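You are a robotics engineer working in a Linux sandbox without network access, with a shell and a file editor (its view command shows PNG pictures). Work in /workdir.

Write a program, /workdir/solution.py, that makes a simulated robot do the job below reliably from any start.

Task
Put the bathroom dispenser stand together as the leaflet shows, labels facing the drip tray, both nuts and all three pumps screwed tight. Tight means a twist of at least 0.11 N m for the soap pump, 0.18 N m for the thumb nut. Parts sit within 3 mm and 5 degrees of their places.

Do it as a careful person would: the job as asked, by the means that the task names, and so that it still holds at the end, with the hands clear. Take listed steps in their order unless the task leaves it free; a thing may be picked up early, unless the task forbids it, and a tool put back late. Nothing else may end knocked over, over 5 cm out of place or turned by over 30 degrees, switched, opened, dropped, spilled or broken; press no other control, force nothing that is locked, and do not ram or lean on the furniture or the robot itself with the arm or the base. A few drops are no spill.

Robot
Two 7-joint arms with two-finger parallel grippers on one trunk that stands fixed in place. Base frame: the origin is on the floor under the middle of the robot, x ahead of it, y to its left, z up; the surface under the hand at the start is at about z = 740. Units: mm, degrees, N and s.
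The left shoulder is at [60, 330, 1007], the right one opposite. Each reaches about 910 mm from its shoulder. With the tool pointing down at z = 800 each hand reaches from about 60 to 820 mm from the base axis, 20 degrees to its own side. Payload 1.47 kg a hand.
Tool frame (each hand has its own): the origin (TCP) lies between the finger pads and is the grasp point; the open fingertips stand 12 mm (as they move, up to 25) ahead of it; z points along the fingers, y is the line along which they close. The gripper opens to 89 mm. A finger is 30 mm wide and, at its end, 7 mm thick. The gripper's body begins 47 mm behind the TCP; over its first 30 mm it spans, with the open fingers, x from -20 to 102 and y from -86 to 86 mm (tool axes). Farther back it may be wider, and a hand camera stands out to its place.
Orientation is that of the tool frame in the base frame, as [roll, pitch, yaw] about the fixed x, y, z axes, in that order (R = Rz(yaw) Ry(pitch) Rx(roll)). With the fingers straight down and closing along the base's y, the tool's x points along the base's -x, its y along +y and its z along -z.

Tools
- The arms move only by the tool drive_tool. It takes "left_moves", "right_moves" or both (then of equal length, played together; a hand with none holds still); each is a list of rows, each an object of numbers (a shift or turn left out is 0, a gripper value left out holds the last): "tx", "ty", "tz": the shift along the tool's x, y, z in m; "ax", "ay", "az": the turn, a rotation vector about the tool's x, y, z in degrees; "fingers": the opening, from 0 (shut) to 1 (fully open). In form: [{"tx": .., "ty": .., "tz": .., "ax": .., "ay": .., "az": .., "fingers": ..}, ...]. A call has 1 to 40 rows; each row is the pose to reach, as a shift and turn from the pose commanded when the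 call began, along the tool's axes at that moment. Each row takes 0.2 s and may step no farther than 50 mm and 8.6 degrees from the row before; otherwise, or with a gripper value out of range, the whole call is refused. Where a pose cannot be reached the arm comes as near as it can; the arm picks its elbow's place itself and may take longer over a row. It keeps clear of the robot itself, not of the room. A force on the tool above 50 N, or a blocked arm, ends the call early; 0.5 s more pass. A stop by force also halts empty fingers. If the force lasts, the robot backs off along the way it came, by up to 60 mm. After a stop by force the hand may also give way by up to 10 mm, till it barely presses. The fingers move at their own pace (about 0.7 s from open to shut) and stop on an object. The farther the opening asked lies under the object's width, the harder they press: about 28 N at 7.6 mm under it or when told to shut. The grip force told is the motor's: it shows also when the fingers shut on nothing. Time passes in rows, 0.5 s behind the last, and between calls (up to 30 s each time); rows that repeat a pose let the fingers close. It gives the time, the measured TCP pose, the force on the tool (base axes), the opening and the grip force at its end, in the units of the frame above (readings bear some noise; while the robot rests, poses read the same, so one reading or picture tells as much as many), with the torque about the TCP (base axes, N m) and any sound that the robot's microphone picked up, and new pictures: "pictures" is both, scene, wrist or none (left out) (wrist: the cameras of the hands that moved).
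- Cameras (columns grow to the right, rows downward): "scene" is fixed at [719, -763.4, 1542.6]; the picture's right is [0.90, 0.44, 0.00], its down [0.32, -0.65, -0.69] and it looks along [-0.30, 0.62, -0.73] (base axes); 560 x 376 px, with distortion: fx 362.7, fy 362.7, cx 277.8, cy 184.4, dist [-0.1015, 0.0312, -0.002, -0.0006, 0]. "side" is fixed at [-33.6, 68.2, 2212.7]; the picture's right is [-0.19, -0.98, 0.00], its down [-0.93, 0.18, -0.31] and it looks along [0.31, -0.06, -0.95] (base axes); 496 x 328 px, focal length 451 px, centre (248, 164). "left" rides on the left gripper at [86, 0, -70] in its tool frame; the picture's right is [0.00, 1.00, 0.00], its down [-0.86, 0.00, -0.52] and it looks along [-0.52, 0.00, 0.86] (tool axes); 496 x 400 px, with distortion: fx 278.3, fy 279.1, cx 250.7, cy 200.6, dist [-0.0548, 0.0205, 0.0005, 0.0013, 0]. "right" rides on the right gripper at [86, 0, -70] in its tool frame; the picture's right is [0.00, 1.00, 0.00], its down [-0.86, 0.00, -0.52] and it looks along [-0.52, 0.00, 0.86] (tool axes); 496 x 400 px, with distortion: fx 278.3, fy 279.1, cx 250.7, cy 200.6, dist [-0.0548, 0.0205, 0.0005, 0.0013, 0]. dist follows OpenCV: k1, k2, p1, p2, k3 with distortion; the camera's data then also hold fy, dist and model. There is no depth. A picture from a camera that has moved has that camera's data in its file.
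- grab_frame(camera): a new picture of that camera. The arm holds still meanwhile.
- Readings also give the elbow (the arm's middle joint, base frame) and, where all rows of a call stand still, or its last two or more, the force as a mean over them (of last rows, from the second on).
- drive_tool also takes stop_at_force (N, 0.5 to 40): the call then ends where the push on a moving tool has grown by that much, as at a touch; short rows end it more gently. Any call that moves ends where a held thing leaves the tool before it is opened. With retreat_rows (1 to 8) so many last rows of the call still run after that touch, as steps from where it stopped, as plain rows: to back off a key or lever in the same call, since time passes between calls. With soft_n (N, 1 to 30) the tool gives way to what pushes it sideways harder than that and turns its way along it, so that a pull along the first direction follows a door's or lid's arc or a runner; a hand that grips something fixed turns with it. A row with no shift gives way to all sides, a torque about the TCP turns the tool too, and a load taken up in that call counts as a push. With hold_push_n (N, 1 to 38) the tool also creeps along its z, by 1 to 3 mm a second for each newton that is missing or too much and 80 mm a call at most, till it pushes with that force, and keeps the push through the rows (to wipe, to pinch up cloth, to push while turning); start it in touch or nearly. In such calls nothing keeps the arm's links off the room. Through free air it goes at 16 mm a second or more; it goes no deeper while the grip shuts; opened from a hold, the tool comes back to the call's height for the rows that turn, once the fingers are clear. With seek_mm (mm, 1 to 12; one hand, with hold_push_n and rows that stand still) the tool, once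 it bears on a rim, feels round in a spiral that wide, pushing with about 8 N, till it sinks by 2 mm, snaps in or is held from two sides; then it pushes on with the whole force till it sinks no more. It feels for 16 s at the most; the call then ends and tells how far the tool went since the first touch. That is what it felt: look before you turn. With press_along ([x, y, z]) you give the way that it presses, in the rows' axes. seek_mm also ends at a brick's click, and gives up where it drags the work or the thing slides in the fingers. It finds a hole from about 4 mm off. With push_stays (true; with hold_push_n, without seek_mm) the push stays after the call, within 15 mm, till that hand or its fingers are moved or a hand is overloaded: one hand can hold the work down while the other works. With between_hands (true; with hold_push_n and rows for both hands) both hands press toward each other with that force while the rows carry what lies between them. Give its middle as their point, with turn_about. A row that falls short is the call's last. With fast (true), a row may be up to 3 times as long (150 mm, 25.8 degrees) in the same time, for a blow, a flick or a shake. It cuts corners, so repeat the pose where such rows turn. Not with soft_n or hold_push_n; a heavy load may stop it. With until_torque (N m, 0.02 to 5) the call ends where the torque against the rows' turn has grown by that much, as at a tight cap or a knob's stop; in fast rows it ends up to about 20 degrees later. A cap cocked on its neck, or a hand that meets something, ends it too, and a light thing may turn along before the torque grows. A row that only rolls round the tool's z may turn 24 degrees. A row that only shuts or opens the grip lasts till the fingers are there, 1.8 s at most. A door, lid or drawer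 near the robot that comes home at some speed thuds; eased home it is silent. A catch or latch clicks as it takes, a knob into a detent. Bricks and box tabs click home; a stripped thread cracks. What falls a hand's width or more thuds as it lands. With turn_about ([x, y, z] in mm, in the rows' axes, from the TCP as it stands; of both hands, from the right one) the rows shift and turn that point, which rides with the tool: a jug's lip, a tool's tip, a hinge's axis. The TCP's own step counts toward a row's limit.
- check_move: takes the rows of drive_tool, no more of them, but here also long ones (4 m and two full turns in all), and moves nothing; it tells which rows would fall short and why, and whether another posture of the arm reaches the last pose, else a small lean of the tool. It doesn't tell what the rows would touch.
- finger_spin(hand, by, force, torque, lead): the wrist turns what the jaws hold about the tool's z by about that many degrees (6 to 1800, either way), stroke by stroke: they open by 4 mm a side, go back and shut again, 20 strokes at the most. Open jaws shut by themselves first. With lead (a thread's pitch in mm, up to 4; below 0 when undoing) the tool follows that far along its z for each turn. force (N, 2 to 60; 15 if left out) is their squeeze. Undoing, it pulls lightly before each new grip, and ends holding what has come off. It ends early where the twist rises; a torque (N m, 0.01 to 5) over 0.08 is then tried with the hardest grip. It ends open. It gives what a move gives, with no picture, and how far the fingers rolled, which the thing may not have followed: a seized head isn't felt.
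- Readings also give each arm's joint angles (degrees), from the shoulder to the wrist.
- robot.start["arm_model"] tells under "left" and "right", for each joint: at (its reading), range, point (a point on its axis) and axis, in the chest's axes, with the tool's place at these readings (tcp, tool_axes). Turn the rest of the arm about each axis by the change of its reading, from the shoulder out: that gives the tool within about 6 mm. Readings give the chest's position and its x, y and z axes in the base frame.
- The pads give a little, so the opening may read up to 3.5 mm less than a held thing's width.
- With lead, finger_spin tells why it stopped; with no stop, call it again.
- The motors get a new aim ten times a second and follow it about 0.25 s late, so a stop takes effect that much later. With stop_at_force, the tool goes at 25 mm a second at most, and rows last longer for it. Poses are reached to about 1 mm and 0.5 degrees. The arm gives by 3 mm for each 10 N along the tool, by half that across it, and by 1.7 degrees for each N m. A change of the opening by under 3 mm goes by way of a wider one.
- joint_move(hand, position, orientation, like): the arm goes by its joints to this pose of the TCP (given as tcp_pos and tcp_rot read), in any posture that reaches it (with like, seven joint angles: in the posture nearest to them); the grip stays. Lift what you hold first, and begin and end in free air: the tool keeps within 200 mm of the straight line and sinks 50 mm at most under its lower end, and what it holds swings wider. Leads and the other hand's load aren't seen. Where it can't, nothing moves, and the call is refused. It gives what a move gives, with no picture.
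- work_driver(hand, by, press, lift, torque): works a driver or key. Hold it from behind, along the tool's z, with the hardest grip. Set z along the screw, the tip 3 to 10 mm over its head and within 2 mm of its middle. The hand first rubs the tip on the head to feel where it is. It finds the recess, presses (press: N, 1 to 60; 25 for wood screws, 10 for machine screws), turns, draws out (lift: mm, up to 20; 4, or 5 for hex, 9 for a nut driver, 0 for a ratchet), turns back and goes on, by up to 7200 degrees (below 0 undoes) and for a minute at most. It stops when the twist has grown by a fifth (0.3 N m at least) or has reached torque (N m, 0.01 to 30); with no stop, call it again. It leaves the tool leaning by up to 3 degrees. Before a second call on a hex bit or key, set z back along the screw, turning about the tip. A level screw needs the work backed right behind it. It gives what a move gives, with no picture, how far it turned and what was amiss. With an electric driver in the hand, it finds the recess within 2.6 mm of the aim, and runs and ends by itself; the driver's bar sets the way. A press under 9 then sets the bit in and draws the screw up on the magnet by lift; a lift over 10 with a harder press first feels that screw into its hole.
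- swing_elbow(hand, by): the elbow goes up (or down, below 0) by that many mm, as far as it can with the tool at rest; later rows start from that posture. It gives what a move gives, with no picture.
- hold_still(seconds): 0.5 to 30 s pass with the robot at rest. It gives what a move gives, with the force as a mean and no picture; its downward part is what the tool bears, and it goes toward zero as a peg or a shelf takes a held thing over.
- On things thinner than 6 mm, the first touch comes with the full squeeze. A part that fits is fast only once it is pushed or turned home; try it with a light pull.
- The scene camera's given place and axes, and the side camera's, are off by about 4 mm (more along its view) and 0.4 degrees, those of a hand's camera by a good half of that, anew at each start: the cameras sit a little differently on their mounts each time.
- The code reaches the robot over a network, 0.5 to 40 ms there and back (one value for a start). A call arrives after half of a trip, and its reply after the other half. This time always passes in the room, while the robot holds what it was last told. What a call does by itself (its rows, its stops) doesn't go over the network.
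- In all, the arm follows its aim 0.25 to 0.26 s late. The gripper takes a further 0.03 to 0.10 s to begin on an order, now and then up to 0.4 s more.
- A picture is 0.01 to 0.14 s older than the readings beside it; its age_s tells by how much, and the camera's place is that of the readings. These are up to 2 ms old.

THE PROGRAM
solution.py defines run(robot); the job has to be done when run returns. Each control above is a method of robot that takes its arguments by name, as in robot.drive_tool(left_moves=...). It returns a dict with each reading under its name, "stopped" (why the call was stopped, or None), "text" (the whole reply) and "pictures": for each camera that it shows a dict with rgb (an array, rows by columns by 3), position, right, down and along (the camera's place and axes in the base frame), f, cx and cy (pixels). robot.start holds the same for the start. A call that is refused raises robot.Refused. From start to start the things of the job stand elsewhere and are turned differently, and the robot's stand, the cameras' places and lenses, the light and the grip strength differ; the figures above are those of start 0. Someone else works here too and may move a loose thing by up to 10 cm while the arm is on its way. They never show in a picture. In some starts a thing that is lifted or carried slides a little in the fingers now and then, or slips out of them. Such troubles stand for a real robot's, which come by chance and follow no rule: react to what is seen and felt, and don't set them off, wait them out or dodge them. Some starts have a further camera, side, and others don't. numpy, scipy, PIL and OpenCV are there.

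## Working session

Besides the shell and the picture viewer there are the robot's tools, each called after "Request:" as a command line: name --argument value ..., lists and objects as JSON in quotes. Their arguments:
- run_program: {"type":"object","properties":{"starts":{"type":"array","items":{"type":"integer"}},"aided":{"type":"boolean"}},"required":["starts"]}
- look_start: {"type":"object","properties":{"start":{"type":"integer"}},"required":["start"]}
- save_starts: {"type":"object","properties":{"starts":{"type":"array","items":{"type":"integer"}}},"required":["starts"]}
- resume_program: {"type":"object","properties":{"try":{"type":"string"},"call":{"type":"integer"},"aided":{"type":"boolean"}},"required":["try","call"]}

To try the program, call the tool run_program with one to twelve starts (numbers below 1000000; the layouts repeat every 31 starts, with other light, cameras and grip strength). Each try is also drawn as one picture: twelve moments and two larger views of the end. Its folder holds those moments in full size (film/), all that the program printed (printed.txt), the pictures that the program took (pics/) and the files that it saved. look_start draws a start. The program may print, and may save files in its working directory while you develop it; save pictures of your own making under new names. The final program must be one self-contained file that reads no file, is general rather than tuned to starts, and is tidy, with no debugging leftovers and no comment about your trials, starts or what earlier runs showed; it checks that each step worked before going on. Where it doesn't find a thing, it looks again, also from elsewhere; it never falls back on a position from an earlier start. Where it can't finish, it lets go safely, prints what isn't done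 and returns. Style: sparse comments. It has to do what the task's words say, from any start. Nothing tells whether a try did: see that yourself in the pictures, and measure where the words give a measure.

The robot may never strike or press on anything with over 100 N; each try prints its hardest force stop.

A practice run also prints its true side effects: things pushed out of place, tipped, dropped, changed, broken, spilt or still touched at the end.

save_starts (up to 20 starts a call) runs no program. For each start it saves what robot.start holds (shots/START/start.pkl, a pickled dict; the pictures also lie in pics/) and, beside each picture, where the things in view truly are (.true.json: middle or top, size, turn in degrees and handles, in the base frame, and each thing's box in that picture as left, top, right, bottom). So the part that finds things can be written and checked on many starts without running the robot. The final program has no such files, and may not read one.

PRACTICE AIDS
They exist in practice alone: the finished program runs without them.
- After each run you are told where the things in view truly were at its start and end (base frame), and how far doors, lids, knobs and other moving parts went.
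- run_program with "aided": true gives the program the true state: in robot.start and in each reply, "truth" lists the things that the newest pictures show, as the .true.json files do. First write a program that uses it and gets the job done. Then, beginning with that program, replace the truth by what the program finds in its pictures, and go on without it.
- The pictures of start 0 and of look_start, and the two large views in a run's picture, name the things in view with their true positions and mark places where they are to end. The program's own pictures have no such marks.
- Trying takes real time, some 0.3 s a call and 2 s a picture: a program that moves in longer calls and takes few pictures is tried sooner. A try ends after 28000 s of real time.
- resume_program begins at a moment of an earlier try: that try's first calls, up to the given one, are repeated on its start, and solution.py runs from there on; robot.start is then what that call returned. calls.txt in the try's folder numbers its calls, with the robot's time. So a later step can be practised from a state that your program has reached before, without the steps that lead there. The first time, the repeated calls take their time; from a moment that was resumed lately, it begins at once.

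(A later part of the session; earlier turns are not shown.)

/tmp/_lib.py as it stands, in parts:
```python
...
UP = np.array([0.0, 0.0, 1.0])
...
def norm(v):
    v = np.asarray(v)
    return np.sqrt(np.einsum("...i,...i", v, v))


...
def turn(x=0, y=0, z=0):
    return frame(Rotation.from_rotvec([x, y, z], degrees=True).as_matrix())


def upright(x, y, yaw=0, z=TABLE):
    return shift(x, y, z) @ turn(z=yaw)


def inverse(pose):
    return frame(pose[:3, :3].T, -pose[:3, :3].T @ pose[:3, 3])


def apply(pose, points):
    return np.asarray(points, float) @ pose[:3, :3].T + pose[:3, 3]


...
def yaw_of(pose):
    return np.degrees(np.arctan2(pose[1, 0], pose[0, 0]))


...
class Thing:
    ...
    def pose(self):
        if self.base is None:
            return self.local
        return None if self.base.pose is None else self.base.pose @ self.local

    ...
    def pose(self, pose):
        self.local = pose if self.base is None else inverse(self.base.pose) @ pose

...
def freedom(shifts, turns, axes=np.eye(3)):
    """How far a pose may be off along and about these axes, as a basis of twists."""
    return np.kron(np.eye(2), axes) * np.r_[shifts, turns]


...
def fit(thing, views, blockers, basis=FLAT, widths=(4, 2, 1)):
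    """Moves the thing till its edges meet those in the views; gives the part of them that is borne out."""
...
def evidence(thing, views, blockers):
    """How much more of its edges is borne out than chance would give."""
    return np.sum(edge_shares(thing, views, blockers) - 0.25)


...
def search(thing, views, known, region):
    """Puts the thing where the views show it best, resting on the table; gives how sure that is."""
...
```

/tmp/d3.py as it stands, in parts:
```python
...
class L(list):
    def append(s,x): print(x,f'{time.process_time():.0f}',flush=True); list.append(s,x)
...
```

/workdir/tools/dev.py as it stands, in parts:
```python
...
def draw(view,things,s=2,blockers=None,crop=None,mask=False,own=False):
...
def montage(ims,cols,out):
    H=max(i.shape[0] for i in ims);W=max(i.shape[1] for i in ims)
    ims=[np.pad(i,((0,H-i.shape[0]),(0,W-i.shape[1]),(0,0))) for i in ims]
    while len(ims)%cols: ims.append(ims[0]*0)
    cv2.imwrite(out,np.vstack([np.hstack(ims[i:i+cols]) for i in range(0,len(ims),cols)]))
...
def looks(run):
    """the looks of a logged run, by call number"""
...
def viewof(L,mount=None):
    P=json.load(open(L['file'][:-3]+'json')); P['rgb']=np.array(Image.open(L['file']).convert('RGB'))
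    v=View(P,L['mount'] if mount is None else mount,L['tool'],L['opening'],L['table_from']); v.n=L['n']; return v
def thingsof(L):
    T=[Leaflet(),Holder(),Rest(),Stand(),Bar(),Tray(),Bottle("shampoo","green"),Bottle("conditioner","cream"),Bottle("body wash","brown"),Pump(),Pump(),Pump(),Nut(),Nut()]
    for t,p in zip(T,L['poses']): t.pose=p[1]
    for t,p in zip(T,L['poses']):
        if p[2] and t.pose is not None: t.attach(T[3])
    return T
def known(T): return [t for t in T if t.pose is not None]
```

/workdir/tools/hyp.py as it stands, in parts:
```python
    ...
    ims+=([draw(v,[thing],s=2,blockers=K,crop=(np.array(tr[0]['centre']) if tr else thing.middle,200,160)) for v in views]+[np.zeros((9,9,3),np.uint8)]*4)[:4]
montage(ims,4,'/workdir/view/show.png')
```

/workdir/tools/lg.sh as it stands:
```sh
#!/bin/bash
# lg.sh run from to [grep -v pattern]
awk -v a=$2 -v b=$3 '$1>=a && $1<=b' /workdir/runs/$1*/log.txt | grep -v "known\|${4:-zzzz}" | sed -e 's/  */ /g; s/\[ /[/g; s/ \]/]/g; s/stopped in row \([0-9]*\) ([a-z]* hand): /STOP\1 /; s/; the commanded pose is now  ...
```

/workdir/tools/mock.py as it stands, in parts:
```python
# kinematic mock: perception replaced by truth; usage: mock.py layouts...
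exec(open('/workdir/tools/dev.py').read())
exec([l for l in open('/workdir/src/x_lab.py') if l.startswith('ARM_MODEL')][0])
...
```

```bash
cd /workdir; W=200 tools/lg.sh 028_start121 314 419 "look\|confirm\|support\|evidence" | head -130
```

```text
 314 565.3 settle_upright 0.51 thumb nut [662.5 -121.5 863.2] yaw-27.8 | true [662.0, -122.0, 863.0] 24.0 0 err[0.5 0.5 0.2]
 314 565.3 fit 0.71 thumb nut [662.8 -121.6 863.2] yaw-27.8 tilt3.7 | true [662.0, -122.0, 863.0] 24.0 0 err[0.8 0.4 0.2]
 314 565.3 in_seat True 
 314 565.3 = make_sure thumb nut [662.5 -121.5 863.2] yaw-27.8 | true [662.0, -122.0, 863.0] 24.0 0 err[0.5 0.5 0.2] 
 314 565.3 = fasten cpu3
 314 565.3 fasten
 314 565.3 bring soap pump [515.6 -143.9 758.9] yaw-168.9 tilt102.9 | true [516.0, -145.0, 758.0] -170.0 102 err[-0.4 1.1 0.9]
 314 565.3 = plan_step soap pump [515.6 -143.9 758.9] yaw-168.9 tilt102.9 | true [516.0, -145.0, 758.0] -170.0 102 err[-0.4 1.1 0.9] cpu3
 315 573.0 > r d14 [242.3 362.4 -334 -13.5 28.9 -48.8] @[301.8 -560.3 1150.3] q[-16 -27 -19 111 -9 95 6] F[0.4 0 -0.3] T[-0.02, 0.02, 0.01] w0.0
 316 578.0 > l d22 [-227 643.3 309.6 -3.5 -28.1 -26.1] @[541.2 -77.7 839.3] q[23 39 12 88 25 55 84] F[0 0.1 0.5] T[-0.04, 0.03, -0.02] w45.8
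 317 578.0 take soap pump [514.7 -144.3 758.2] yaw-173.5 tilt100.7 | true [516.0, -145.0, 758.0] -170.0 102 err[-1.3 0.7 0.2] pick(left w31.6 at[-19.2 5.1 80.3] z[0.9 -0.2 -0.3] lift[0 0 45])
 318 580.3 > l d1 [-4.3 -0.8 0.2 -0.1 2.2 0] @[537.1 -83 841.7] q[24 38 11 88 24 55 86] F[0.9 0.3 0.5] T[-0.01, -0.01, 0.0] w45.8
 319 583.6 > l d3 [0 0 70 0 0 0] {f6} @[521.8 -108.9 778.3] q[27 45 12 88 24 48 86] F[-0.4 -0.5 0.4] T[0.01, 0.0, -0.03] w45.8
 320 584.4 > l d1 [0 0.1 3.8 0 0 0] {f6} @[520.4 -110.1 774.9] q[28 45 12 88 24 47 86] F[-0.4 0.1 0.2] T[0.01, 0.01, 0.04] w45.8
 321 585.5 > l d1 [0 0 0 0 0 0] @[521.3 -109.5 775.1] q[27 45 12 88 24 47 86] F[-0.1 -0.5 0.4] T[0.02, 0.0, 0.01] w31.8
 322 587.8 > l d2 [-19.5 -2.2 -40.5 0 0 0] {f14} @[521.6 -110 820.4] q[27 41 11 88 24 52 88] F[0 -0.4 -0.3] T[0.03, 0.0, 0.01] w31.8
 322 587.8 = take soap pump [515.1 -144.8 803.5] yaw-173.6 tilt100.6 | true [516.0, -145.0, 758.0] -170.0 102 err[-0.9 0.2 45.5] 
 322 587.8 put soap pump [515.1 -144.8 803.5] yaw-173.6 tilt100.6 | true [516.0, -145.0, 758.0] -170.0 102 err[-0.9 0.2 45.5] grasp([-19.2 5.1 80.3] z[0.93, -0.25, -0.26]) place([659.9 73.8 800.6] bas
 323 593.0 > l d22 [116.1 32 -238.3 -19.6 98 35.2] @[643.9 63.7 983.1] q[54 26 -13 104 -84 63 126] F[0 -0.3 0.9] T[-0.02, 0.02, -0.01] w31.8
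 324 593.0 = in_hand True soap pump [665.3 66.4 951.7] yaw45.6 tilt0.5 | true [666.0, 65.0, 951.0] 44.0 2 err[-0.7 1.4 0.7] [-2.1 0 -2.4] 
 324 593.0 = check_stand 
 324 593.0 lower place([659.9 73.8 800.6] base=shampoo) False
 325 595.0 > l d2 [-26.7 0.2 9.4 0.1 0.5 0] {f6} @[645.9 65.6 954.3] q[54 29 -14 104 -86 63 130] F[0.3 0.9 -0.2] T[0.01, 0.01, 0.0] w31.8
 326 595.7 > l d1 [0.4 0.1 -1.2 0 0 0] {f6} @[644.4 64.8 955.1] q[54 29 -13 104 -86 63 130] F[0.2 -0.8 0.1] T[-0.03, 0.03, -0.02] w31.8
 327 598.8 > l d3 [-61.4 -0.1 17 0 0 0] {f6} @[645.5 65.3 891] q[53 36 -13 103 -88 62 137] F[0.2 0.4 -0.1] T[0.0, 0.02, -0.01] w31.8
 328 599.5 > l d1 [0.6 0.1 -0.9 0 0 0] {f6} @[644.4 64.5 891.9] q[53 36 -13 103 -88 62 137] F[-0.2 0.3 0.5] T[-0.02, -0.01, 0.03] w31.8
 329 600.3 > l d1 [-3.5 -0.1 1.6 0 0 0] {f6} @[644.7 64.9 888.6] q[53 37 -13 103 -88 62 137] F[0.6 0.8 0.7] T[0.0, -0.02, 0.03] w31.8
 330 601.6 > l d4 [-13 0 3.4 0 0 0] {f6} @[645 64.4 883.7] q[53 37 -13 103 -88 63 138] F[-0.4 0.4 1] T[0.11, -0.04, 0.0] w31.8 STOP4  changed by as much as was asked; the commanded pose now lies on th
 330 601.6 = lower True 
 331 602.6 > l d1 [0 0 0 0 0 0] @[644.8 64.3 883.2] q[53 37 -13 103 -88 62 138] F[-0.1 0.6 -1.1] T[0.04, 0.04, 0.02] w39.6
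 332 603.7 > l d3 [0.6 -0.2 -60 0 0 0] @[595.6 34.9 899] q[58 33 -10 107 -84 68 137] F[-0.2 -0.5 0.4] T[0.02, 0.02, -0.01] w39.6
 332 603.7 = put soap pump [666.4 67.4 851] yaw45.7 | true [666.0, 65.0, 951.0] 44.0 2 err[0.4 2.4 -100] 
 332 603.7 = bring soap pump [666.4 67.4 851] yaw45.7 | true [666.0, 65.0, 951.0] 44.0 2 err[0.4 2.4 -100] cpu5
 332 603.7 make_sure soap pump [666.4 67.4 851] yaw45.7 | true [666.0, 65.0, 951.0] 44.0 2 err[0.4 2.4 -100] did not stay on its thread
 334 608.6 > l d19 [107.3 -13.3 65.9 32.3 -82.7 -57] @[666.3 93.6 986.9] q[12 33 5 71 13 72 104] F[0.7 0.6 -0.4] T[0.01, -0.02, 0.0] w0.0
 335 608.6 settle_upright 0.39 soap pump [665.9 66.4 850.6] yaw41.2 | true [667.0, 65.0, 851.0] 39.0 0 err[-1.1 1.4 -0.4]
 335 608.6 fit 0.52 soap pump [665.5 66.1 850.5] yaw40.9 tilt0.8 | true [667.0, 65.0, 851.0] 39.0 0 err[-1.5 1.1 -0.5]
 335 608.6 in_seat True 
 335 608.6 = make_sure soap pump [665.9 66.4 850.6] yaw41.2 | true [667.0, 65.0, 851.0] 39.0 0 err[-1.1 1.4 -0.4] 
 335 608.6 aim_spout soap pump [665.9 66.4 850.6] yaw41.2 | true [667.0, 65.0, 851.0] 39.0 0 err[-1.1 1.4 -0.4]
 336 610.0 > l d1 [-14.9 -6.6 -10.9 0 0 0] @[660.2 82.1 1000.6] q[14 32 6 70 13 74 105] F[0.7 -0.1 -0.1] T[0.0, 0.03, 0.0] w0.0
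 338 614.0 > l d16 [2.2 -80.5 34.8 -14.7 39 91.2] @[578.6 73 967.3] q[23 5 6 122 -38 27 59] F[-0.4 0.5 -0.6] T[0.01, 0.01, 0.0] w0.0
 340 617.2 > l d11 [49.8 -0.4 70.4 -15.2 -31.8 49.4] @[660.2 73.9 938.2] q[12 40 18 66 -12 75 -22] F[-0.1 -0.1 0.5] T[-0.02, 0.02, 0.01] w46.0
 341 619.5 > l d2 [0 0 46 0 0 0] {f6} @[659.7 73.7 890.6] q[12 42 18 72 -12 68 -21] F[0.1 0.3 0.9] T[0.01, 0.01, -0.01] w46.0
 342 620.3 > l d1 [0.2 -0.3 3.6 0 0 0] {f6} @[660.3 73.2 887.5] q[12 42 18 72 -12 68 -21] F[0 1.1 1.2] T[-0.01, -0.02, 0.0] w46.0
 343 621.4 > l d1 [0 0 0 0 0 0] @[660.2 73.1 887.4] q[12 42 18 72 -12 68 -21] F[-0.5 0.5 0.6] T[0.0, 0.01, -0.02] w32.0
 344 622.1 > l d1 [0 0 -4 0 0 0] {f6} @[660 73.2 888.7] q[12 42 18 72 -12 68 -21] F[0.2 -0.6 -2.9] T[-0.05, 0.0, 0.01] w32.0
 345 623.8 > l d5 [0 0 0 0 0 117.1] @[659.3 73.9 888] q[0 46 37 71 -27 72 -131] F[-2.6 -0.1 -6.8] T[0.16, 0.15, -0.01] w32.0
 346 624.7 > l d2 [0 0 7 0 0 0] {f6} @[660.6 73.6 886.7] q[0 46 37 72 -27 71 -131] F[-2.2 0.8 3] T[0.13, 0.05, 0.01] w32.0
 347 625.6 > l d1 [0 0 0 0 0 0] @[659.7 74.4 883.8] q[0 46 37 72 -27 70 -131] F[0.5 0.9 -0.3] T[0.01, 0.02, 0.02] w46.0
 348 626.8 > l d3 [0 0 -60 0 0 0] @[659.8 73.7 943.9] q[1 44 38 65 -26 78 -133] F[0.8 0.2 -1.1] T[-0.02, 0.0, 0.0] w46.0
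 349 628.3 > l swing0 {'by': 300} @[660.2 73.9 944.3] q[20 39 5 66 -3 75 -144] F[0.3 0.7 0.7] T[0.03, -0.01, -0.02] w46.0 left hand out of reach, approached as far as the arm can: row 1
 350 630.0 > l d5 [7.4 -2.3 -57 -2.5 -15.7 -18] @[653.6 70.3 1001] q[31 28 -4 77 -12 67 -119] F[-0.7 0.4 0.2] T[0.0, 0.01, -0.01] w0.2
 352 633.1 > l d12 [-36.5 69.7 45.8 9.8 45.2 -61] @[659.5 153.8 966.8] q[6 28 -1 86 38 68 -100] F[-0.5 -0.5 0.2] T[0.02, 0.01, 0.0] w0.2
 354 637.6 > l d17 [50.1 0.5 70.6 33 -22.6 -107.4] @[659.3 73.6 936.5] q[38 41 -25 66 17 76 36] F[-0.6 0.3 0.8] T[0.0, 0.04, 0.01] w45.9
 355 640.0 > l d2 [0 0 46 0 0 0] {f6} @[658.7 73.9 890.1] q[39 43 -24 72 18 69 35] F[0.3 0.1 0.8] T[-0.01, -0.01, 0.02] w45.9
 356 640.7 > l d1 [0.6 1 3.1 0 0 0] {f6} @[660.1 72.7 887.5] q[39 43 -24 71 18 69 36] F[0 0 0.9] T[-0.01, 0.02, 0.0] w45.9
 357 641.7 > l d1 [0 0 0 0 0 0] @[660 73 887.2] q[39 43 -24 72 18 69 35] F[0.5 -0.2 0.3] T[-0.04, -0.01, 0.03] w31.4
 358 642.8 > l d1 [0 0 -4 0 0 0] {f6} @[659.7 73.1 888] q[39 43 -24 72 18 69 36] F[-0.2 -1 -1.4] T[-0.02, 0.0, -0.02] w31.4 STOP1  changed by as much as was asked; the commanded pose now lies on the r
 359 643.5 > l d1 [0 0 0 0 0 20.3] @[659.9 73.3 887.6] q[36 42 -20 71 15 69 17] F[-1 1.4 -3.3] T[0.12, 0.1, 0.0] w31.4
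 360 644.8 > l d2 [0 0 7 0 0 0] {f6} @[661.5 73 887.3] q[36 42 -20 71 15 68 17] F[-1.5 0.4 -0.1] T[0.03, 0.01, -0.02] w31.4 STOP2  changed by as much as was asked; the commanded pose now lies on the r
 361 645.7 > l d1 [0 0 0 0 0 0] @[660 72.6 887.7] q[36 42 -20 72 15 68 17] F[-0.7 0.6 0.3] T[-0.04, -0.01, -0.01] w45.4
 362 646.8 > l d3 [0 0.3 -60 0 0 0] @[659.8 72.1 947.2] q[35 40 -20 65 13 77 18] F[0 -0.5 0.3] T[-0.01, -0.01, -0.02] w45.4
 363 648.3 > l d3 [-33 -0.7 -49.5 0.2 4.1 1.4] @[627 73.1 997.1] q[40 28 -21 77 9 73 19] F[0.1 -0.3 0.5] T[-0.02, -0.04, -0.02] w0.2
 365 650.3 > l d6 [-51.4 0 26.3 0 30 0] @[577.1 72.5 967.5] q[60 5 -31 123 -32 25 55] F[-0.5 0.2 -0.3] T[0.02, -0.01, -0.01] w0.2
 367 652.9 > l d8 [49.2 -1 69.4 -2.5 -34.1 8.2] @[657.1 74.1 937.5] q[33 39 -16 67 10 75 9] F[-0.1 0.4 0.2] T[-0.04, -0.02, 0.03] w45.6
 368 655.3 > l d2 [0 0 46 0 0 0] {f6} @[657.2 74.3 891.4] q[35 41 -18 73 13 68 8] F[-0.4 0.5 0] T[0.02, 0.01, -0.02] w45.6
 369 656.0 > l d1 [1.5 -0.1 4.4 0 0 0] {f6} @[658.6 74 887] q[35 42 -18 72 13 68 8] F[-0.2 -0.2 1] T[-0.02, -0.01, 0.01] w45.6
 370 657.4 > l d1 [0 0 0 0 0 0] @[658.6 73.9 887.1] q[35 42 -18 72 13 68 8] F[0.2 0 -0.6] T[0.01, -0.01, 0.02] w31.7
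 371 658.2 > l d1 [0 0 -4 0 0 0] {f6} @[658.7 73.9 888.4] q[35 42 -18 72 13 68 8] F[-0.4 0.3 -2.9] T[-0.01, 0.01, 0.01] w31.7
 372 658.9 > l d1 [0 0 0 0 0 -9.4] @[659.2 73.7 888.5] q[36 42 -19 72 14 68 16] F[0.1 0.3 -5] T[-0.02, -0.07, 0.01] w31.7
 373 659.9 > l d2 [0 0 7 0 0 0] {f6} @[659.3 73.6 887.1] q[36 42 -19 72 14 68 16] F[-1.3 1 1.5] T[0.06, 0.06, -0.03] w31.7
 374 660.8 > l d1 [0 0 0 0 0 0] @[659.5 73.5 884.2] q[36 42 -19 72 14 68 16] F[-0.2 0 1.3] T[-0.03, -0.02, -0.01] w46.0
 375 661.9 > l d3 [0 0 -60 0 0 0] @[659 73.3 942.8] q[35 40 -19 66 13 76 17] F[-0.6 -0.2 -1] T[-0.01, 0.0, -0.01] w46.0
 376 663.3 > l d3 [-32.7 -0.6 -53.4 0 4.1 0.9] @[626.2 73.5 997.5] q[40 28 -21 77 8 73 20] F[0.7 -0.1 -0.1] T[-0.01, -0.03, 0.01] w0.0
 378 665.4 > l d6 [-51.4 0 26.3 0 30 0] @[576.1 73.7 968.2] q[58 5 -30 123 -33 26 55] F[-0.4 -0.3 0.3] T[0.03, -0.01, 0.01] w0.0
 379 665.4 = aim_spout soap pump [650.2 73.9 850.8] yaw-89.2 | true [650.0, 73.0, 850.0] -89.0 0 err[0.2 0.9 0.8] cpu3
 379 665.4 screw soap pump [650.2 73.9 850.8] yaw-89.2 | true [650.0, 73.0, 850.0] -89.0 0 err[0.2 0.9 0.8]
 380 667.9 > l d7 [50.3 0.2 70.4 0.2 -34.1 -0.8] @[657.6 73.4 936.3] q[35 40 -19 67 12 75 18] F[0.5 -0.4 -0.9] T[0.01, -0.02, 0.02] w46.5
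 381 670.2 > l d2 [0 0 46 0 0 0] {f6} @[657.3 73 890.1] q[35 41 -18 72 12 68 17] F[0.6 0.3 0.6] T[-0.01, -0.03, 0.01] w46.5
 382 671.0 > l d1 [2.1 -1 3.1 0 0 0] {f6} @[659.6 73.9 888] q[35 42 -18 72 12 68 17] F[-0.3 -0.4 1.3] T[0.01, 0.0, -0.03] w46.5
 383 671.9 > l d1 [0 0 0 0 0 0] @[659.6 73.8 888.1] q[35 42 -18 72 12 68 17] F[-0.1 0.2 0.1] T[0.03, 0.0, -0.01] w32.0
 384 674.1 > l d8 [0 0 0 0 0 168.9] {'hp': 4, 'ut': 0.13} @[660 73.8 886.7] q[13 41 15 72 -11 67 -140] F[0.3 0.5 3.3] T[-0.07, 0.03, -0.02] w32.0
 385 675.4 > l d1 [0 0 0 0 0 0] @[660 73.8 884.5] q[13 42 15 72 -11 68 -140] F[0.5 -0.1 0.7] T[-0.03, 0.01, 0.02] w45.8
 386 676.4 > l d2 [0.7 0.5 -48.5 0.2 -0.1 0.5] @[657.6 73.4 932.9] q[13 39 16 68 -10 74 -140] F[-0.1 -0.8 -0.4] T[0.02, 0.02, 0.02] w45.8
 387 678.5 > l d8 [0 0 0 0 0 -180] {'ut': 0.3} @[659.4 74.5 932.1] q[33 40 -15 68 10 74 29] F[0.6 -1 -0.4] T[0.03, 0.02, 0.0] w45.8
 388 680.7 > l d2 [0 0 42 0 0 0] {f6} @[659.1 74.2 891.7] q[33 41 -15 72 10 68 29] F[-0.6 0.1 -0.1] T[-0.01, -0.01, 0.02] w45.8
 389 681.4 > l d1 [0.2 0.2 4.7 0 0 0] {f6} @[659 74.1 886.9] q[33 41 -15 73 10 68 29] F[0 -0.3 0] T[-0.01, 0.02, 0.01] w45.8
 390 682.4 > l d1 [0 0 0 0 0 0] @[659.1 73.9 887.1] q[33 41 -15 73 10 68 29] F[-0.3 0.2 -0.6] T[0.05, -0.01, 0.0] w32.0
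 391 684.7 > l d8 [0 0 0 0 0 179.3] {'hp': 4, 'ut': 0.13} @[659.9 74.2 885.6] q[10 42 19 73 -14 67 -138] F[0.3 1.5 2.7] T[0.15, -0.03, 0.03] w32.0
 392 685.7 > l d1 [0 0 0 0 0 0] @[658.9 73.8 883.1] q[10 42 19 73 -14 67 -138] F[-0.3 -0.9 -0.1] T[0.01, -0.02, -0.01] w45.9
 393 686.6 > l d2 [-0.6 -0.1 -49.9 -0.2 0.2 0] @[658.8 74.4 933.8] q[11 40 20 68 -13 74 -139] F[0.3 -0.5 -0.5] T[-0.01, -0.02, 0.01] w45.9
 394 688.7 > l d8 [0 0 0 0 0 -180] {'ut': 0.3} @[659.3 74 934.1] q[29 39 -9 67 6 74 32] F[-0.2 -0.2 0.2] T[-0.01, 0.0, -0.01] w45.9
 395 690.9 > l d2 [0 0 42 0 0 0] {f6} @[659.9 74.1 891.2] q[29 41 -9 72 6 68 31] F[-0.9 -0.4 1.3] T[0.03, -0.02, 0.01] w45.9
 396 691.7 > l d1 [-0.6 0 4.2 0 0 0] {f6} @[658.5 73.8 887.9] q[29 41 -9 73 6 67 31] F[0.1 -0.7 0.7] T[0.0, -0.03, 0.0] w45.9
 397 693.4 > l d1 [0 0 0 0 0 0] @[659.2 73.9 887.6] q[29 41 -9 72 6 68 32] F[-1.4 0.1 -0.1] T[0.01, 0.04, 0.02] w31.9
 398 695.7 > l d8 [0 0 0 0 0 179.7] {'hp': 4, 'ut': 0.13} @[659.8 74 884.6] q[7 43 24 72 -18 68 -136] F[-1.9 0.9 2.7] T[-0.04, 0.08, 0.04] w31.9
 399 697.4 > l d1 [0 0 0 0 0 0] @[659.1 74 881] q[7 43 24 73 -18 68 -136] F[0.6 0.4 0.2] T[-0.03, 0.0, 0.05] w46.1
 400 698.5 > l d3 [-0.2 -0.1 -52 -0.1 0 0] @[659.1 73.9 932.3] q[8 42 25 67 -17 76 -137] F[-0.9 0 -0.1] T[0.02, 0.0, -0.01] w46.1
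 401 700.7 > l d8 [0 0 0 0 0 -180] {'ut': 0.3} @[659.1 73.8 933.5] q[26 39 -5 67 3 74 34] F[0.6 -0.8 -0.2] T[0.0, 0.0, 0.0] w46.1
 402 702.9 > l d2 [0 0 42 0 0 0] {f6} @[658.5 74 890.7] q[26 40 -5 72 3 68 33] F[-0.6 0.6 -0.6] T[0.03, 0.02, 0.03] w46.1
 403 703.6 > l d1 [0.8 0.2 3.7 0 0 0] {f6} @[659.8 74.3 887.9] q[26 41 -5 72 3 67 33] F[0.9 0 -0.2] T[-0.01, -0.01, 0.02] w46.1
 404 704.7 > l d1 [0 0 0 0 0 0] @[659.8 74.1 887.4] q[26 41 -5 72 3 67 33] F[0.2 0.2 0.2] T[-0.03, 0.03, 0.0] w32.0
 405 706.1 > l d8 [0 0 0 0 0 180] {'hp': 4, 'ut': 0.13} @[659.7 73.4 886.9] q[20 41 5 72 -4 67 -18] F[0.6 1.7 0.1] T[-0.02, -0.02, -0.15] w31.8 STOP4 the torque grew by the amount asked
 405 706.1 tighten
 406 707.2 > l d3 [0 0 0 0 0 3.5] @[659.3 73 886.9] q[19 41 6 72 -4 67 -21] F[0.1 -0.3 0.6] T[0.06, 0.09, -0.02] w31.8
 407 708.4 > l d3 [0 0 0 0 0 3.5] @[659.4 73 886.9] q[19 41 7 72 -5 67 -25] F[0.3 0.1 0.3] T[0.02, -0.01, 0.04] w31.8
 408 709.5 > l d3 [0 0 0 0 0 3.5] @[659.6 73.3 886.9] q[18 41 7 72 -5 67 -28] F[-0.1 0.6 -0.7] T[0.02, 0.02, 0.17] w31.8
 409 710.6 > l d3 [0 0 0 0 0 3.5] @[659.6 73.3 886.9] q[18 41 8 72 -6 67 -31] F[0.5 -1.2 -0.9] T[-0.03, -0.01, 0.12] w31.8
 410 711.8 > l d3 [0 0 0 0 0 3.5] @[659.6 73.2 886.9] q[18 41 8 72 -6 67 -34] F[-0.2 -0.1 0.1] T[0.0, -0.02, 0.16] w31.8
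 411 712.9 > l d3 [0 0 0 0 0 3.5] @[659.5 73.2 886.9] q[17 41 9 72 -6 67 -37] F[-0.1 -0.3 -0.4] T[0.0, -0.02, 0.33] w31.8
 411 712.9 = tighten True 
 412 713.8 > l d1 [0 0 0 0 0 0] @[659.5 73.2 886.9] q[17 41 9 72 -7 67 -38] F[-0.6 -0.1 -0.5] T[0.0, 0.01, -0.02] w45.4
 413 715.2 > l d1 [0 0 0 0 0 0] @[659.5 73.1 887] q[17 41 9 72 -7 67 -38] F[0.4 -0.6 -0.4] T[-0.03, -0.02, -0.02] w31.9
 414 716.0 > l d1 [0 0 0 0 0 -3.5] @[659.6 73.3 887] q[18 41 8 72 -6 67 -34] F[0.1 -0.4 0.4] T[-0.02, -0.03, 0.01] w31.9
 415 716.9 > l d1 [0 0 0 0 0 0] @[659.6 73.2 887] q[18 41 9 72 -6 67 -34] F[0.8 -0.5 -0.6] T[0.0, 0.0, -0.02] w45.6
 416 718.0 > l d3 [0 -0.1 -60 0 0 0] @[659.4 73.3 947] q[18 39 9 65 -6 76 -35] F[-0.7 -0.4 -1.2] T[0.01, 0.0, 0.0] w45.6
 416 718.0 = screw soap pump [663.4 65.8 850.8] yaw26.1 | true [650.0, 73.0, 850.0] -89.0 0 err[13.4 -7.2 0.8] 
 416 718.0 make_sure soap pump [663.4 65.8 845.4] yaw26.1 | true [650.0, 73.0, 850.0] -89.0 0 err[13.4 -7.2 -4.6] is not all the way down
 418 721.8 > l d15 [9.3 59.1 -23.5 23.9 -24.2 86.8] @[612.2 36.5 970.1] q[24 22 15 95 -41 58 -92] F[-0.1 0 -0.5] T[0.02, 0.03, -0.02] w0.0
 419 721.8 settle_upright 0.46 soap pump [659 83.6 844.5] yaw-178.9 | true [666.0, 67.0, 845.0] 44.0 0 err[-7 16.6 -0.5]
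 419 721.8 fit 0.62 soap pump [659 83.7 844.5] yaw-178.8 tilt0.2 | true [666.0, 67.0, 845.0] 44.0 0 err[-7 16.7 -0.5]
 419 721.8 in_seat True 
 419 721.8 = make_sure soap pump [659 83.6 844.5] yaw-178.9 | true [666.0, 67.0, 845.0] 44.0 0 err[-7 16.6 -0.5] 
 419 721.8 = fasten cpu10
 419 721.8 fasten
 419 721.8 bring soap pump [648.7 -214.3 758.9] yaw57.1 tilt102.3 | true [648.0, -214.0, 758.0] 58.0 101 err[0.7 -0.3 0.9]
 419 721.8 = plan_step soap pump [648.7 -214.3 758.9] yaw57.1 tilt102.3 | true [648.0, -214.0, 758.0] 58.0 101 err[0.7 -0.3 0.9] cpu2
```

```bash
cd /workdir; cat > tools/pumps.py <<'EOF'
import sys,re,glob
for d in sys.argv[1:]:
  for f in sorted(glob.glob(f'/workdir/runs/{d}/log.txt')):
    print(f.split('/')[-2]); L=open(f).read().split('\n'); mode=None; row=''
    for i,l in enumerate(L):
        t=re.search(r'true \[[^]]*\] (\S+) (\S+)',l); y=re.search(r'yaw(\S+)',l)
        if 'in_hand True soap' in l and t: hand=f'hand {t[1]}/{t[2]}'
        if '= make_sure soap' in l and t: 
            if mode=='screw': print('  ',row,f'END true {t[1]} seen {y[1]}'); mode=None
            else: row=f"{l.split()[0]} {hand} set {t[1]}"
        if re.search(r'\d +aim_spout',l): mode='aim'
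        if '= aim_spout' in l and t: row+=f' aimed {t[1]}'; mode='screw'
        if mode=='aim' and '> ' in l and 'drive' in l:
            m=re.search(r'drive\d+ \[([^]]*)\].*@\[([^]]*)\].*F\[([^]]*)\] T\[([^]]*)\] w(\S+)',l); tw=list(map(float,m[1].split())); z=float(m[2].split()[2]); F=m[3].split()[2]; T=m[4].split(',')[2]
            if 30<float(m[5])<33 and z<900:
                if tw[5]: row+=f' R{tw[5]:.0f}(z{z} F{F} T{T})'
                elif tw[2]<0: row+=f' | up(z{z} F{F})'
EOF
python3 tools/pumps.py '028_*' '025_*' '027_*' 2>&1 | cut -c1-330
```

```text
028_start105
028_start112
028_start121
028_start94
025_start34
025_start37
025_start44
025_start60
027_start62
027_start65
027_start68
027_start75
```

```bash
cd /workdir; grep -n "in_hand True soap\|= make_sure soap\|aim_spout" runs/028_start121/log.txt | head -5 | cut -c1-200; sed -i "s/if 'in_hand True soap' in l/l=re.sub(' +',' ',l)\n        if 'in_hand True soap' in l/; s/'= make_sure soap' in l/re.search('= (make_sure|sits True) soap',l)/" tools/pumps.py;  python3 tools/pumps.py '028_*' '025_*' '027_*' 2>&1 | cut -c1-330
```

```text
577: 324  593.0     = in_hand True soap pump [665.3  66.4 951.7] yaw45.6 tilt0.5 | true [666.0, 65.0, 951.0] 44.0 2 err[-0.7  1.4  0.7] [-2.1 -0.  -2.4] 
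600: 335  608.6   aim_spout soap pump [665.9  66.4 850.6] yaw41.2 tilt0.0 | true [667.0, 65.0, 851.0] 39.0 0 err[-1.1  1.4 -0.4]
645: 379  665.4   = aim_spout  soap pump [650.2  73.9 850.8] yaw-89.2 tilt0.0 | true [650.0, 73.0, 850.0] -89.0 0 err[0.2 0.9 0.8]  cpu3
715: 429  747.4     = in_hand True soap pump [444.8 -49.6 807. ] yaw73.7 tilt102.8 | true [444.0, -49.0, 806.0] 71.0 101 err[ 0.8 -0.6  1. ] [ 0.9 -0.  -3.2] 
742: 444  777.1     = in_hand True soap pump [656.1  10.9 954.5] yaw-163.9 tilt1.7 | true [656.0, 12.0, 953.0] -163.0 1 err[ 0.1 -1.1  1.5] [1.2 0.  1.2] 
028_start105
   583 hand -7.0/4 set -7.0 | up(z887.9 F-0.6) R16(z887.9 F-0.7 T -0.01) aimed -23.0 END true -23.0 seen -14.9
028_start112
   538 hand -135.0/34 set -136.0 | up(z889.0 F-4.) R-174(z891.0 F0.3 T -0.03) aimed 38.0 END true 22.0 seen 21.5
   650 hand -99.0/13 set -99.0 | up(z889.0 F-3.6) R-134(z890.3 F0. T 0.0) aimed 35.0 END true 19.0 seen 27.5
   750 hand 9.0/0 set 9.0 | up(z889.5 F-3.3) R-29(z892.2 F-0.3 T 0.0) aimed 38.0 END true 38.0 seen 44.3
028_start121
   335 hand 44.0/2 set 39.0 | up(z888.7 F-2.9) R117(z888.0 F-6.8 T -0.01) | up(z888.0 F-1.4) R20(z887.6 F-3.3 T 0.0) | up(z888.4 F-2.9) R-9(z888.5 F-5. T 0.01) aimed -89.0 END true 44.0 seen -178.9
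   460 hand -163.0/1 set -163.0 | up(z888.3 F-2.9) R-73(z891.1 F0.1 T -0.02) aimed -90.0 END true -104.0 seen -104.0
   562 hand -88.0/8 set -88.0 | up(z889.1 F-3.) R-15(z891.2 F-0.4 T -0.04) | up(z888.6 F-2.1) R17(z888.2 F-1.4 T 0.0) aimed -89.0 END true -73.0 seen -72.8
028_start94
   571 hand 61.0/1 set 61.0 | up(z889.7 F1.) R-59(z890.4 F0.3 T 0.01) aimed 120.0 END true 120.0 seen 120.1
   659 hand -104.0/1 set -104.0 | up(z889.3 F-4.6) R134(z889.6 F0.3 T -0.03) | up(z889.6 F0.) R7(z891.8 F0.2 T 0.0) aimed 121.0 END true 121.0 seen 121.4
   759 hand -13.0/0 set -13.0 | up(z887.9 F-2.9) R-115(z890.1 F-0.3 T -0.07) | up(z889.0 F-1.6) R-20(z889.6 F-1.1 T -0.31) | up(z887.7 F-1.2) R-13(z887.9 F-1.6 T -0.32) | up(z888.6 F-4.9) R-14(z891.6 F-0.6 T 0.02) aimed 108.0 END true 115.0 seen 114.7
025_start34
025_start37
025_start44
025_start60
027_start62
   929 hand -59.0/2 set -59.0 | up(z889.2 F-0.6) R108(z889.9 F0.3 T 0.0) aimed -167.0 END true -168.0 seen -168.1
027_start65
   516 hand 3.0/1 set 3.0 | up(z889.5 F-3.5) R89(z891.3 F0.7 T -0.04) aimed -87.0 END true -85.0 seen -84.8
027_start68
   778 hand -5.0/9 set -6.0 | up(z889.6 F-3.) R-91(z891.7 F-0.1 T 0.0) aimed 85.0 END true 86.0 seen 69.8
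   1303 hand -94.0/1 set -97.0 R-134(z887.5 F0.7 T 0.01) R-8(z887.2 F0.9 T 0.0) aimed 86.0 END true 67.0 seen 66.5
027_start75
```

```bash
cd /workdir; cat > /tmp/sp.py <<'EOF'
exec(open('/workdir/tools/dev.py').read())
rows=[]; ims=[]
for run in ['028_start112','028_start121','028_start94','028_start105']:
    for n,L in looks(run).items():
        if not ({'aim_spout','make_sure'}&set(L['stack'])): continue
        T=thingsof(L); K=known(T)
        pump=[p for p in T[9:12] if p.pose is not None and p.pose[2,2]>.99 and p.pose[2,3]>780]
        if not pump: continue
        v=viewof(L); pump=max(pump,key=lambda p:(not p.fitted,(inverse(T[3].pose)@p.pose)[0,3]))
        u=[u for u in L['truth'] if 'soap' in u['name'] and norm(u['centre']-pump.middle)<25]
        if not u: continue
        yaw=u[0]['yaw']; p0=upright(*pump.pose[:2,3],yaw,u[0]['centre'][2]-50.4); errs=[]
        for d in (0,-12,12):
            pump.pose=p0@turn(z=d); s=fit(pump,[v],K,freedom((1.5,1.5,1),(0,0,15)),(4,2,1)); errs.append((evidence(pump,[v],K),(yaw_of(pump.pose)-yaw+180)%360-180,pump.pose))
        best=max(errs,key=lambda e:e[0]); pump.pose=best[2]
        w=apply(inverse(p0),v.eye)-90*UP; az=np.degrees(np.arctan2(w[0],-w[1])); el=np.degrees(np.arcsin(w[2]/norm(w)))
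        rel=(yaw-yaw_of(T[3].pose)+180)%360-180
        rows.append((abs(rel)>30,abs(az),f"{run[-3:]} {n} rel{rel:.0f} az{az:.0f} el{el:.0f} d{norm(w):.0f} err {best[1]:.1f}  {[round(e[1]) for e in errs]}"))
        if abs(best[1])>5 and len(ims)<12: im=draw(v,[pump],s=2.5,blockers=K,crop=(apply(p0,85*UP),150,130)); cv2.putText(im,f'{n} {best[1]:.0f}',(5,20),0,.6,(0,255,255),2); ims.append(im)
for r in sorted(rows): print(r[2])
montage(ims,4,'/workdir/view/show.png')
EOF
export OMP_NUM_THREADS=1 OPENBLAS_NUM_THREADS=1; python3 /tmp/sp.py | awk '{printf "%s%s", $0, (NR%2?"   ||  ":"\n")}'
```

```text
t94 689 rel-0 az-0 el74 d188 err -0.3  [0, -15, 16]   ||  121 595 rel0 az-0 el76 d192 err 0.0  [0, 0, 18]
121 477 rel-1 az-0 el74 d184 err 0.7  [1, 1, 1]   ||  121 379 rel0 az-1 el74 d186 err -0.0  [0, 0, 0]
t94 586 rel-1 az2 el75 d192 err -0.3  [0, -20, 14]   ||  105 585 rel16 az4 el74 d189 err 0.4  [0, 0, 0]
112 767 rel0 az-6 el75 d188 err -0.3  [0, 0, 25]   ||  112 555 rel0 az-9 el75 d190 err 0.2  [0, 0, 23]
121 366 rel-10 az9 el74 d185 err 0.7  [1, -10, 1]   ||  t94 789 rel-13 az9 el75 d191 err 18.0  [-10, -13, 18]
t94 803 rel-13 az10 el75 d187 err -0.0  [0, -15, 22]   ||  112 593 rel-16 az-12 el57 d158 err 13.6  [9, -14, 14]
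105 580 rel16 az13 el28 d157 err -3.3  [-3, -3, 13]   ||  112 705 rel-19 az-14 el57 d154 err 9.1  [9, -14, 13]
105 645 rel-0 az-15 el56 d155 err 7.9  [8, -14, 15]   ||  112 810 rel0 az-15 el57 d155 err 7.8  [7, -14, 8]
t94 862 rel-6 az-15 el57 d157 err -13.5  [0, -14, 17]   ||  121 579 rel16 az-18 el75 d193 err 0.5  [0, -8, 0]
121 351 rel11 az18 el56 d185 err 14.5  [-1, -22, 15]   ||  t94 676 rel7 az21 el75 d193 err 16.6  [-10, -12, 17]
t94 736 rel-0 az26 el47 d196 err 11.2  [0, -12, 11]   ||  112 755 rel-29 az26 el75 d188 err 0.3  [0, -10, 0]
121 562 rel1 az-30 el46 d197 err 0.6  [0, -16, 1]   ||  121 564 rel1 az-32 el55 d192 err 0.1  [0, -15, 0]
105 605 rel-0 az-33 el75 d188 err -0.4  [0, 0, 8]   ||  112 750 rel-29 az-36 el30 d204 err 20.3  [20, -12, 19]
121 641 rel16 az40 el30 d203 err 0.4  [0, -18, 0]   ||  121 524 rel-15 az41 el31 d195 err 0.4  [0, 0, 0]
105 648 rel-0 az50 el31 d197 err 2.0  [2, -22, 7]   ||  t94 628 rel-1 az57 el48 d194 err 0.6  [0, 0, 1]
112 667 rel-3 az-67 el75 d188 err -1.1  [-1, -13, 9]   ||  t94 778 rel-20 az-70 el75 d189 err -0.2  [0, 0, 0]
105 583 rel16 az-79 el31 d197 err -0.1  [0, -1, 1]   ||  t94 864 rel-6 az-82 el32 d200 err -3.1  [-4, -4, -3]
105 587 rel16 az-85 el74 d189 err -1.0  [-1, -1, -1]   ||  121 566 rel1 az87 el75 d192 err 1.6  [2, -17, 11]
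112 812 rel0 az-95 el31 d195 err -0.1  [0, -1, 1]   ||  112 707 rel-19 az98 el49 d184 err -0.7  [0, -1, 0]
112 752 rel-29 az-101 el75 d190 err -16.0  [-11, -16, 9]   ||  121 353 rel11 az-102 el74 d184 err -1.5  [-1, -2, 10]
121 560 rel1 az104 el56 d160 err -1.1  [6, -1, 10]   ||  112 748 rel-29 az-122 el40 d160 err -0.7  [0, -1, 0]
105 602 rel-0 az-129 el55 d187 err -0.8  [0, -1, 0]   ||  112 595 rel-16 az-139 el50 d186 err -0.2  [0, 0, 0]
121 577 rel16 az164 el75 d192 err 1.3  [1, 1, 1]   ||  t94 805 rel-13 az-164 el75 d188 err -0.6  [-1, -1, -1]
t94 791 rel-13 az-164 el75 d189 err -0.5  [0, -1, 0]   ||  121 639 rel16 az165 el58 d162 err -0.0  [0, 0, 0]
121 522 rel-15 az166 el57 d150 err -0.1  [0, 0, 0]   ||  t94 733 rel-0 az167 el57 d158 err 0.4  [0, 0, 0]
t94 776 rel-20 az168 el55 d188 err 0.7  [1, 0, 1]   ||  112 769 rel0 az170 el75 d188 err 0.5  [0, 0, 1]
t94 674 rel7 az170 el75 d195 err 0.0  [0, 0, 0]   ||  121 364 rel-10 az-171 el76 d184 err 0.1  [0, 0, 0]
t94 626 rel-1 az173 el56 d157 err 0.1  [0, 0, 0]   ||  112 553 rel0 az174 el75 d192 err 0.8  [1, 1, 1]
112 665 rel-3 az175 el55 d188 err -0.1  [0, 0, 0]   ||  t94 691 rel-0 az177 el75 d195 err -0.2  [0, 0, 0]
t94 588 rel-1 az-178 el75 d193 err -0.2  [0, 0, 0]   ||  121 377 rel0 az179 el76 d185 err -0.4  [0, 0, 0]
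121 475 rel-1 az-180 el76 d184 err 0.3  [0, 0, 0]   ||  121 593 rel0 az-180 el75 d193 err -0.3  [0, 0, 0]
112 536 rel-174 az9 el-29 d182 err -1.1  [-1, -1, -1]   ||  121 417 rel133 az-15 el57 d152 err -13.8  [7, -14, 13]
121 460 rel-74 az-16 el47 d189 err -19.9  [2, -20, 21]   ||  121 462 rel-74 az-17 el56 d184 err -14.9  [0, -15, 13]
112 650 rel-137 az38 el46 d191 err -0.4  [-1, -1, 0]   ||  112 652 rel-137 az40 el54 d187 err -0.3  [0, 0, 0]
t94 759 rel-134 az40 el30 d202 err 0.9  [1, 1, 1]   ||  t94 659 rel135 az42 el47 d196 err 0.3  [0, 0, 1]
t94 761 rel-134 az42 el54 d190 err -0.2  [0, 0, 0]   ||  112 540 rel-174 az47 el55 d190 err -0.4  [0, 0, 11]
t94 661 rel135 az49 el75 d192 err 0.8  [1, 1, 1]   ||  112 538 rel-174 az74 el30 d201 err -0.4  [0, 0, 1]
112 654 rel-137 az-82 el75 d187 err -1.6  [-2, -2, -2]   ||  t94 571 rel-60 az-86 el49 d191 err 0.0  [0, 0, 1]
t94 575 rel-60 az89 el75 d193 err 1.7  [2, 2, 2]   ||  t94 569 rel-60 az91 el41 d164 err -1.5  [-1, -2, -1]
t94 573 rel-60 az-91 el56 d190 err 0.5  [0, 0, 1]   ||  121 333 rel128 az-98 el41 d157 err 0.3  [0, 0, 1]
121 419 rel133 az-101 el32 d192 err 1.0  [0, -1, 1]   ||  112 647 rel-137 az-104 el58 d156 err -1.2  [-1, -1, -1]
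121 458 rel-74 az104 el42 d155 err 0.0  [0, 0, 0]   ||  121 464 rel-74 az104 el74 d184 err 1.2  [1, 1, 1]
t94 657 rel135 az-105 el44 d163 err 0.5  [1, 0, 1]   ||  t94 757 rel-134 az-106 el9 d165 err -0.7  [-1, -5, 4]
t94 763 rel-134 az-106 el75 d188 err -0.8  [-1, -1, -1]   ||  t94 663 rel135 az-109 el76 d192 err -1.6  [-2, -2, -2]
121 339 rel128 az-129 el74 d184 err -0.9  [-1, -1, -1]   ||  121 335 rel128 az138 el50 d180 err 1.4  [1, -15, 1]
121 337 rel128 az141 el55 d184 err 0.5  [0, -18, 0]   ||  112 542 rel-174 az164 el75 d189 err -0.6  [-1, -1, 0]
```

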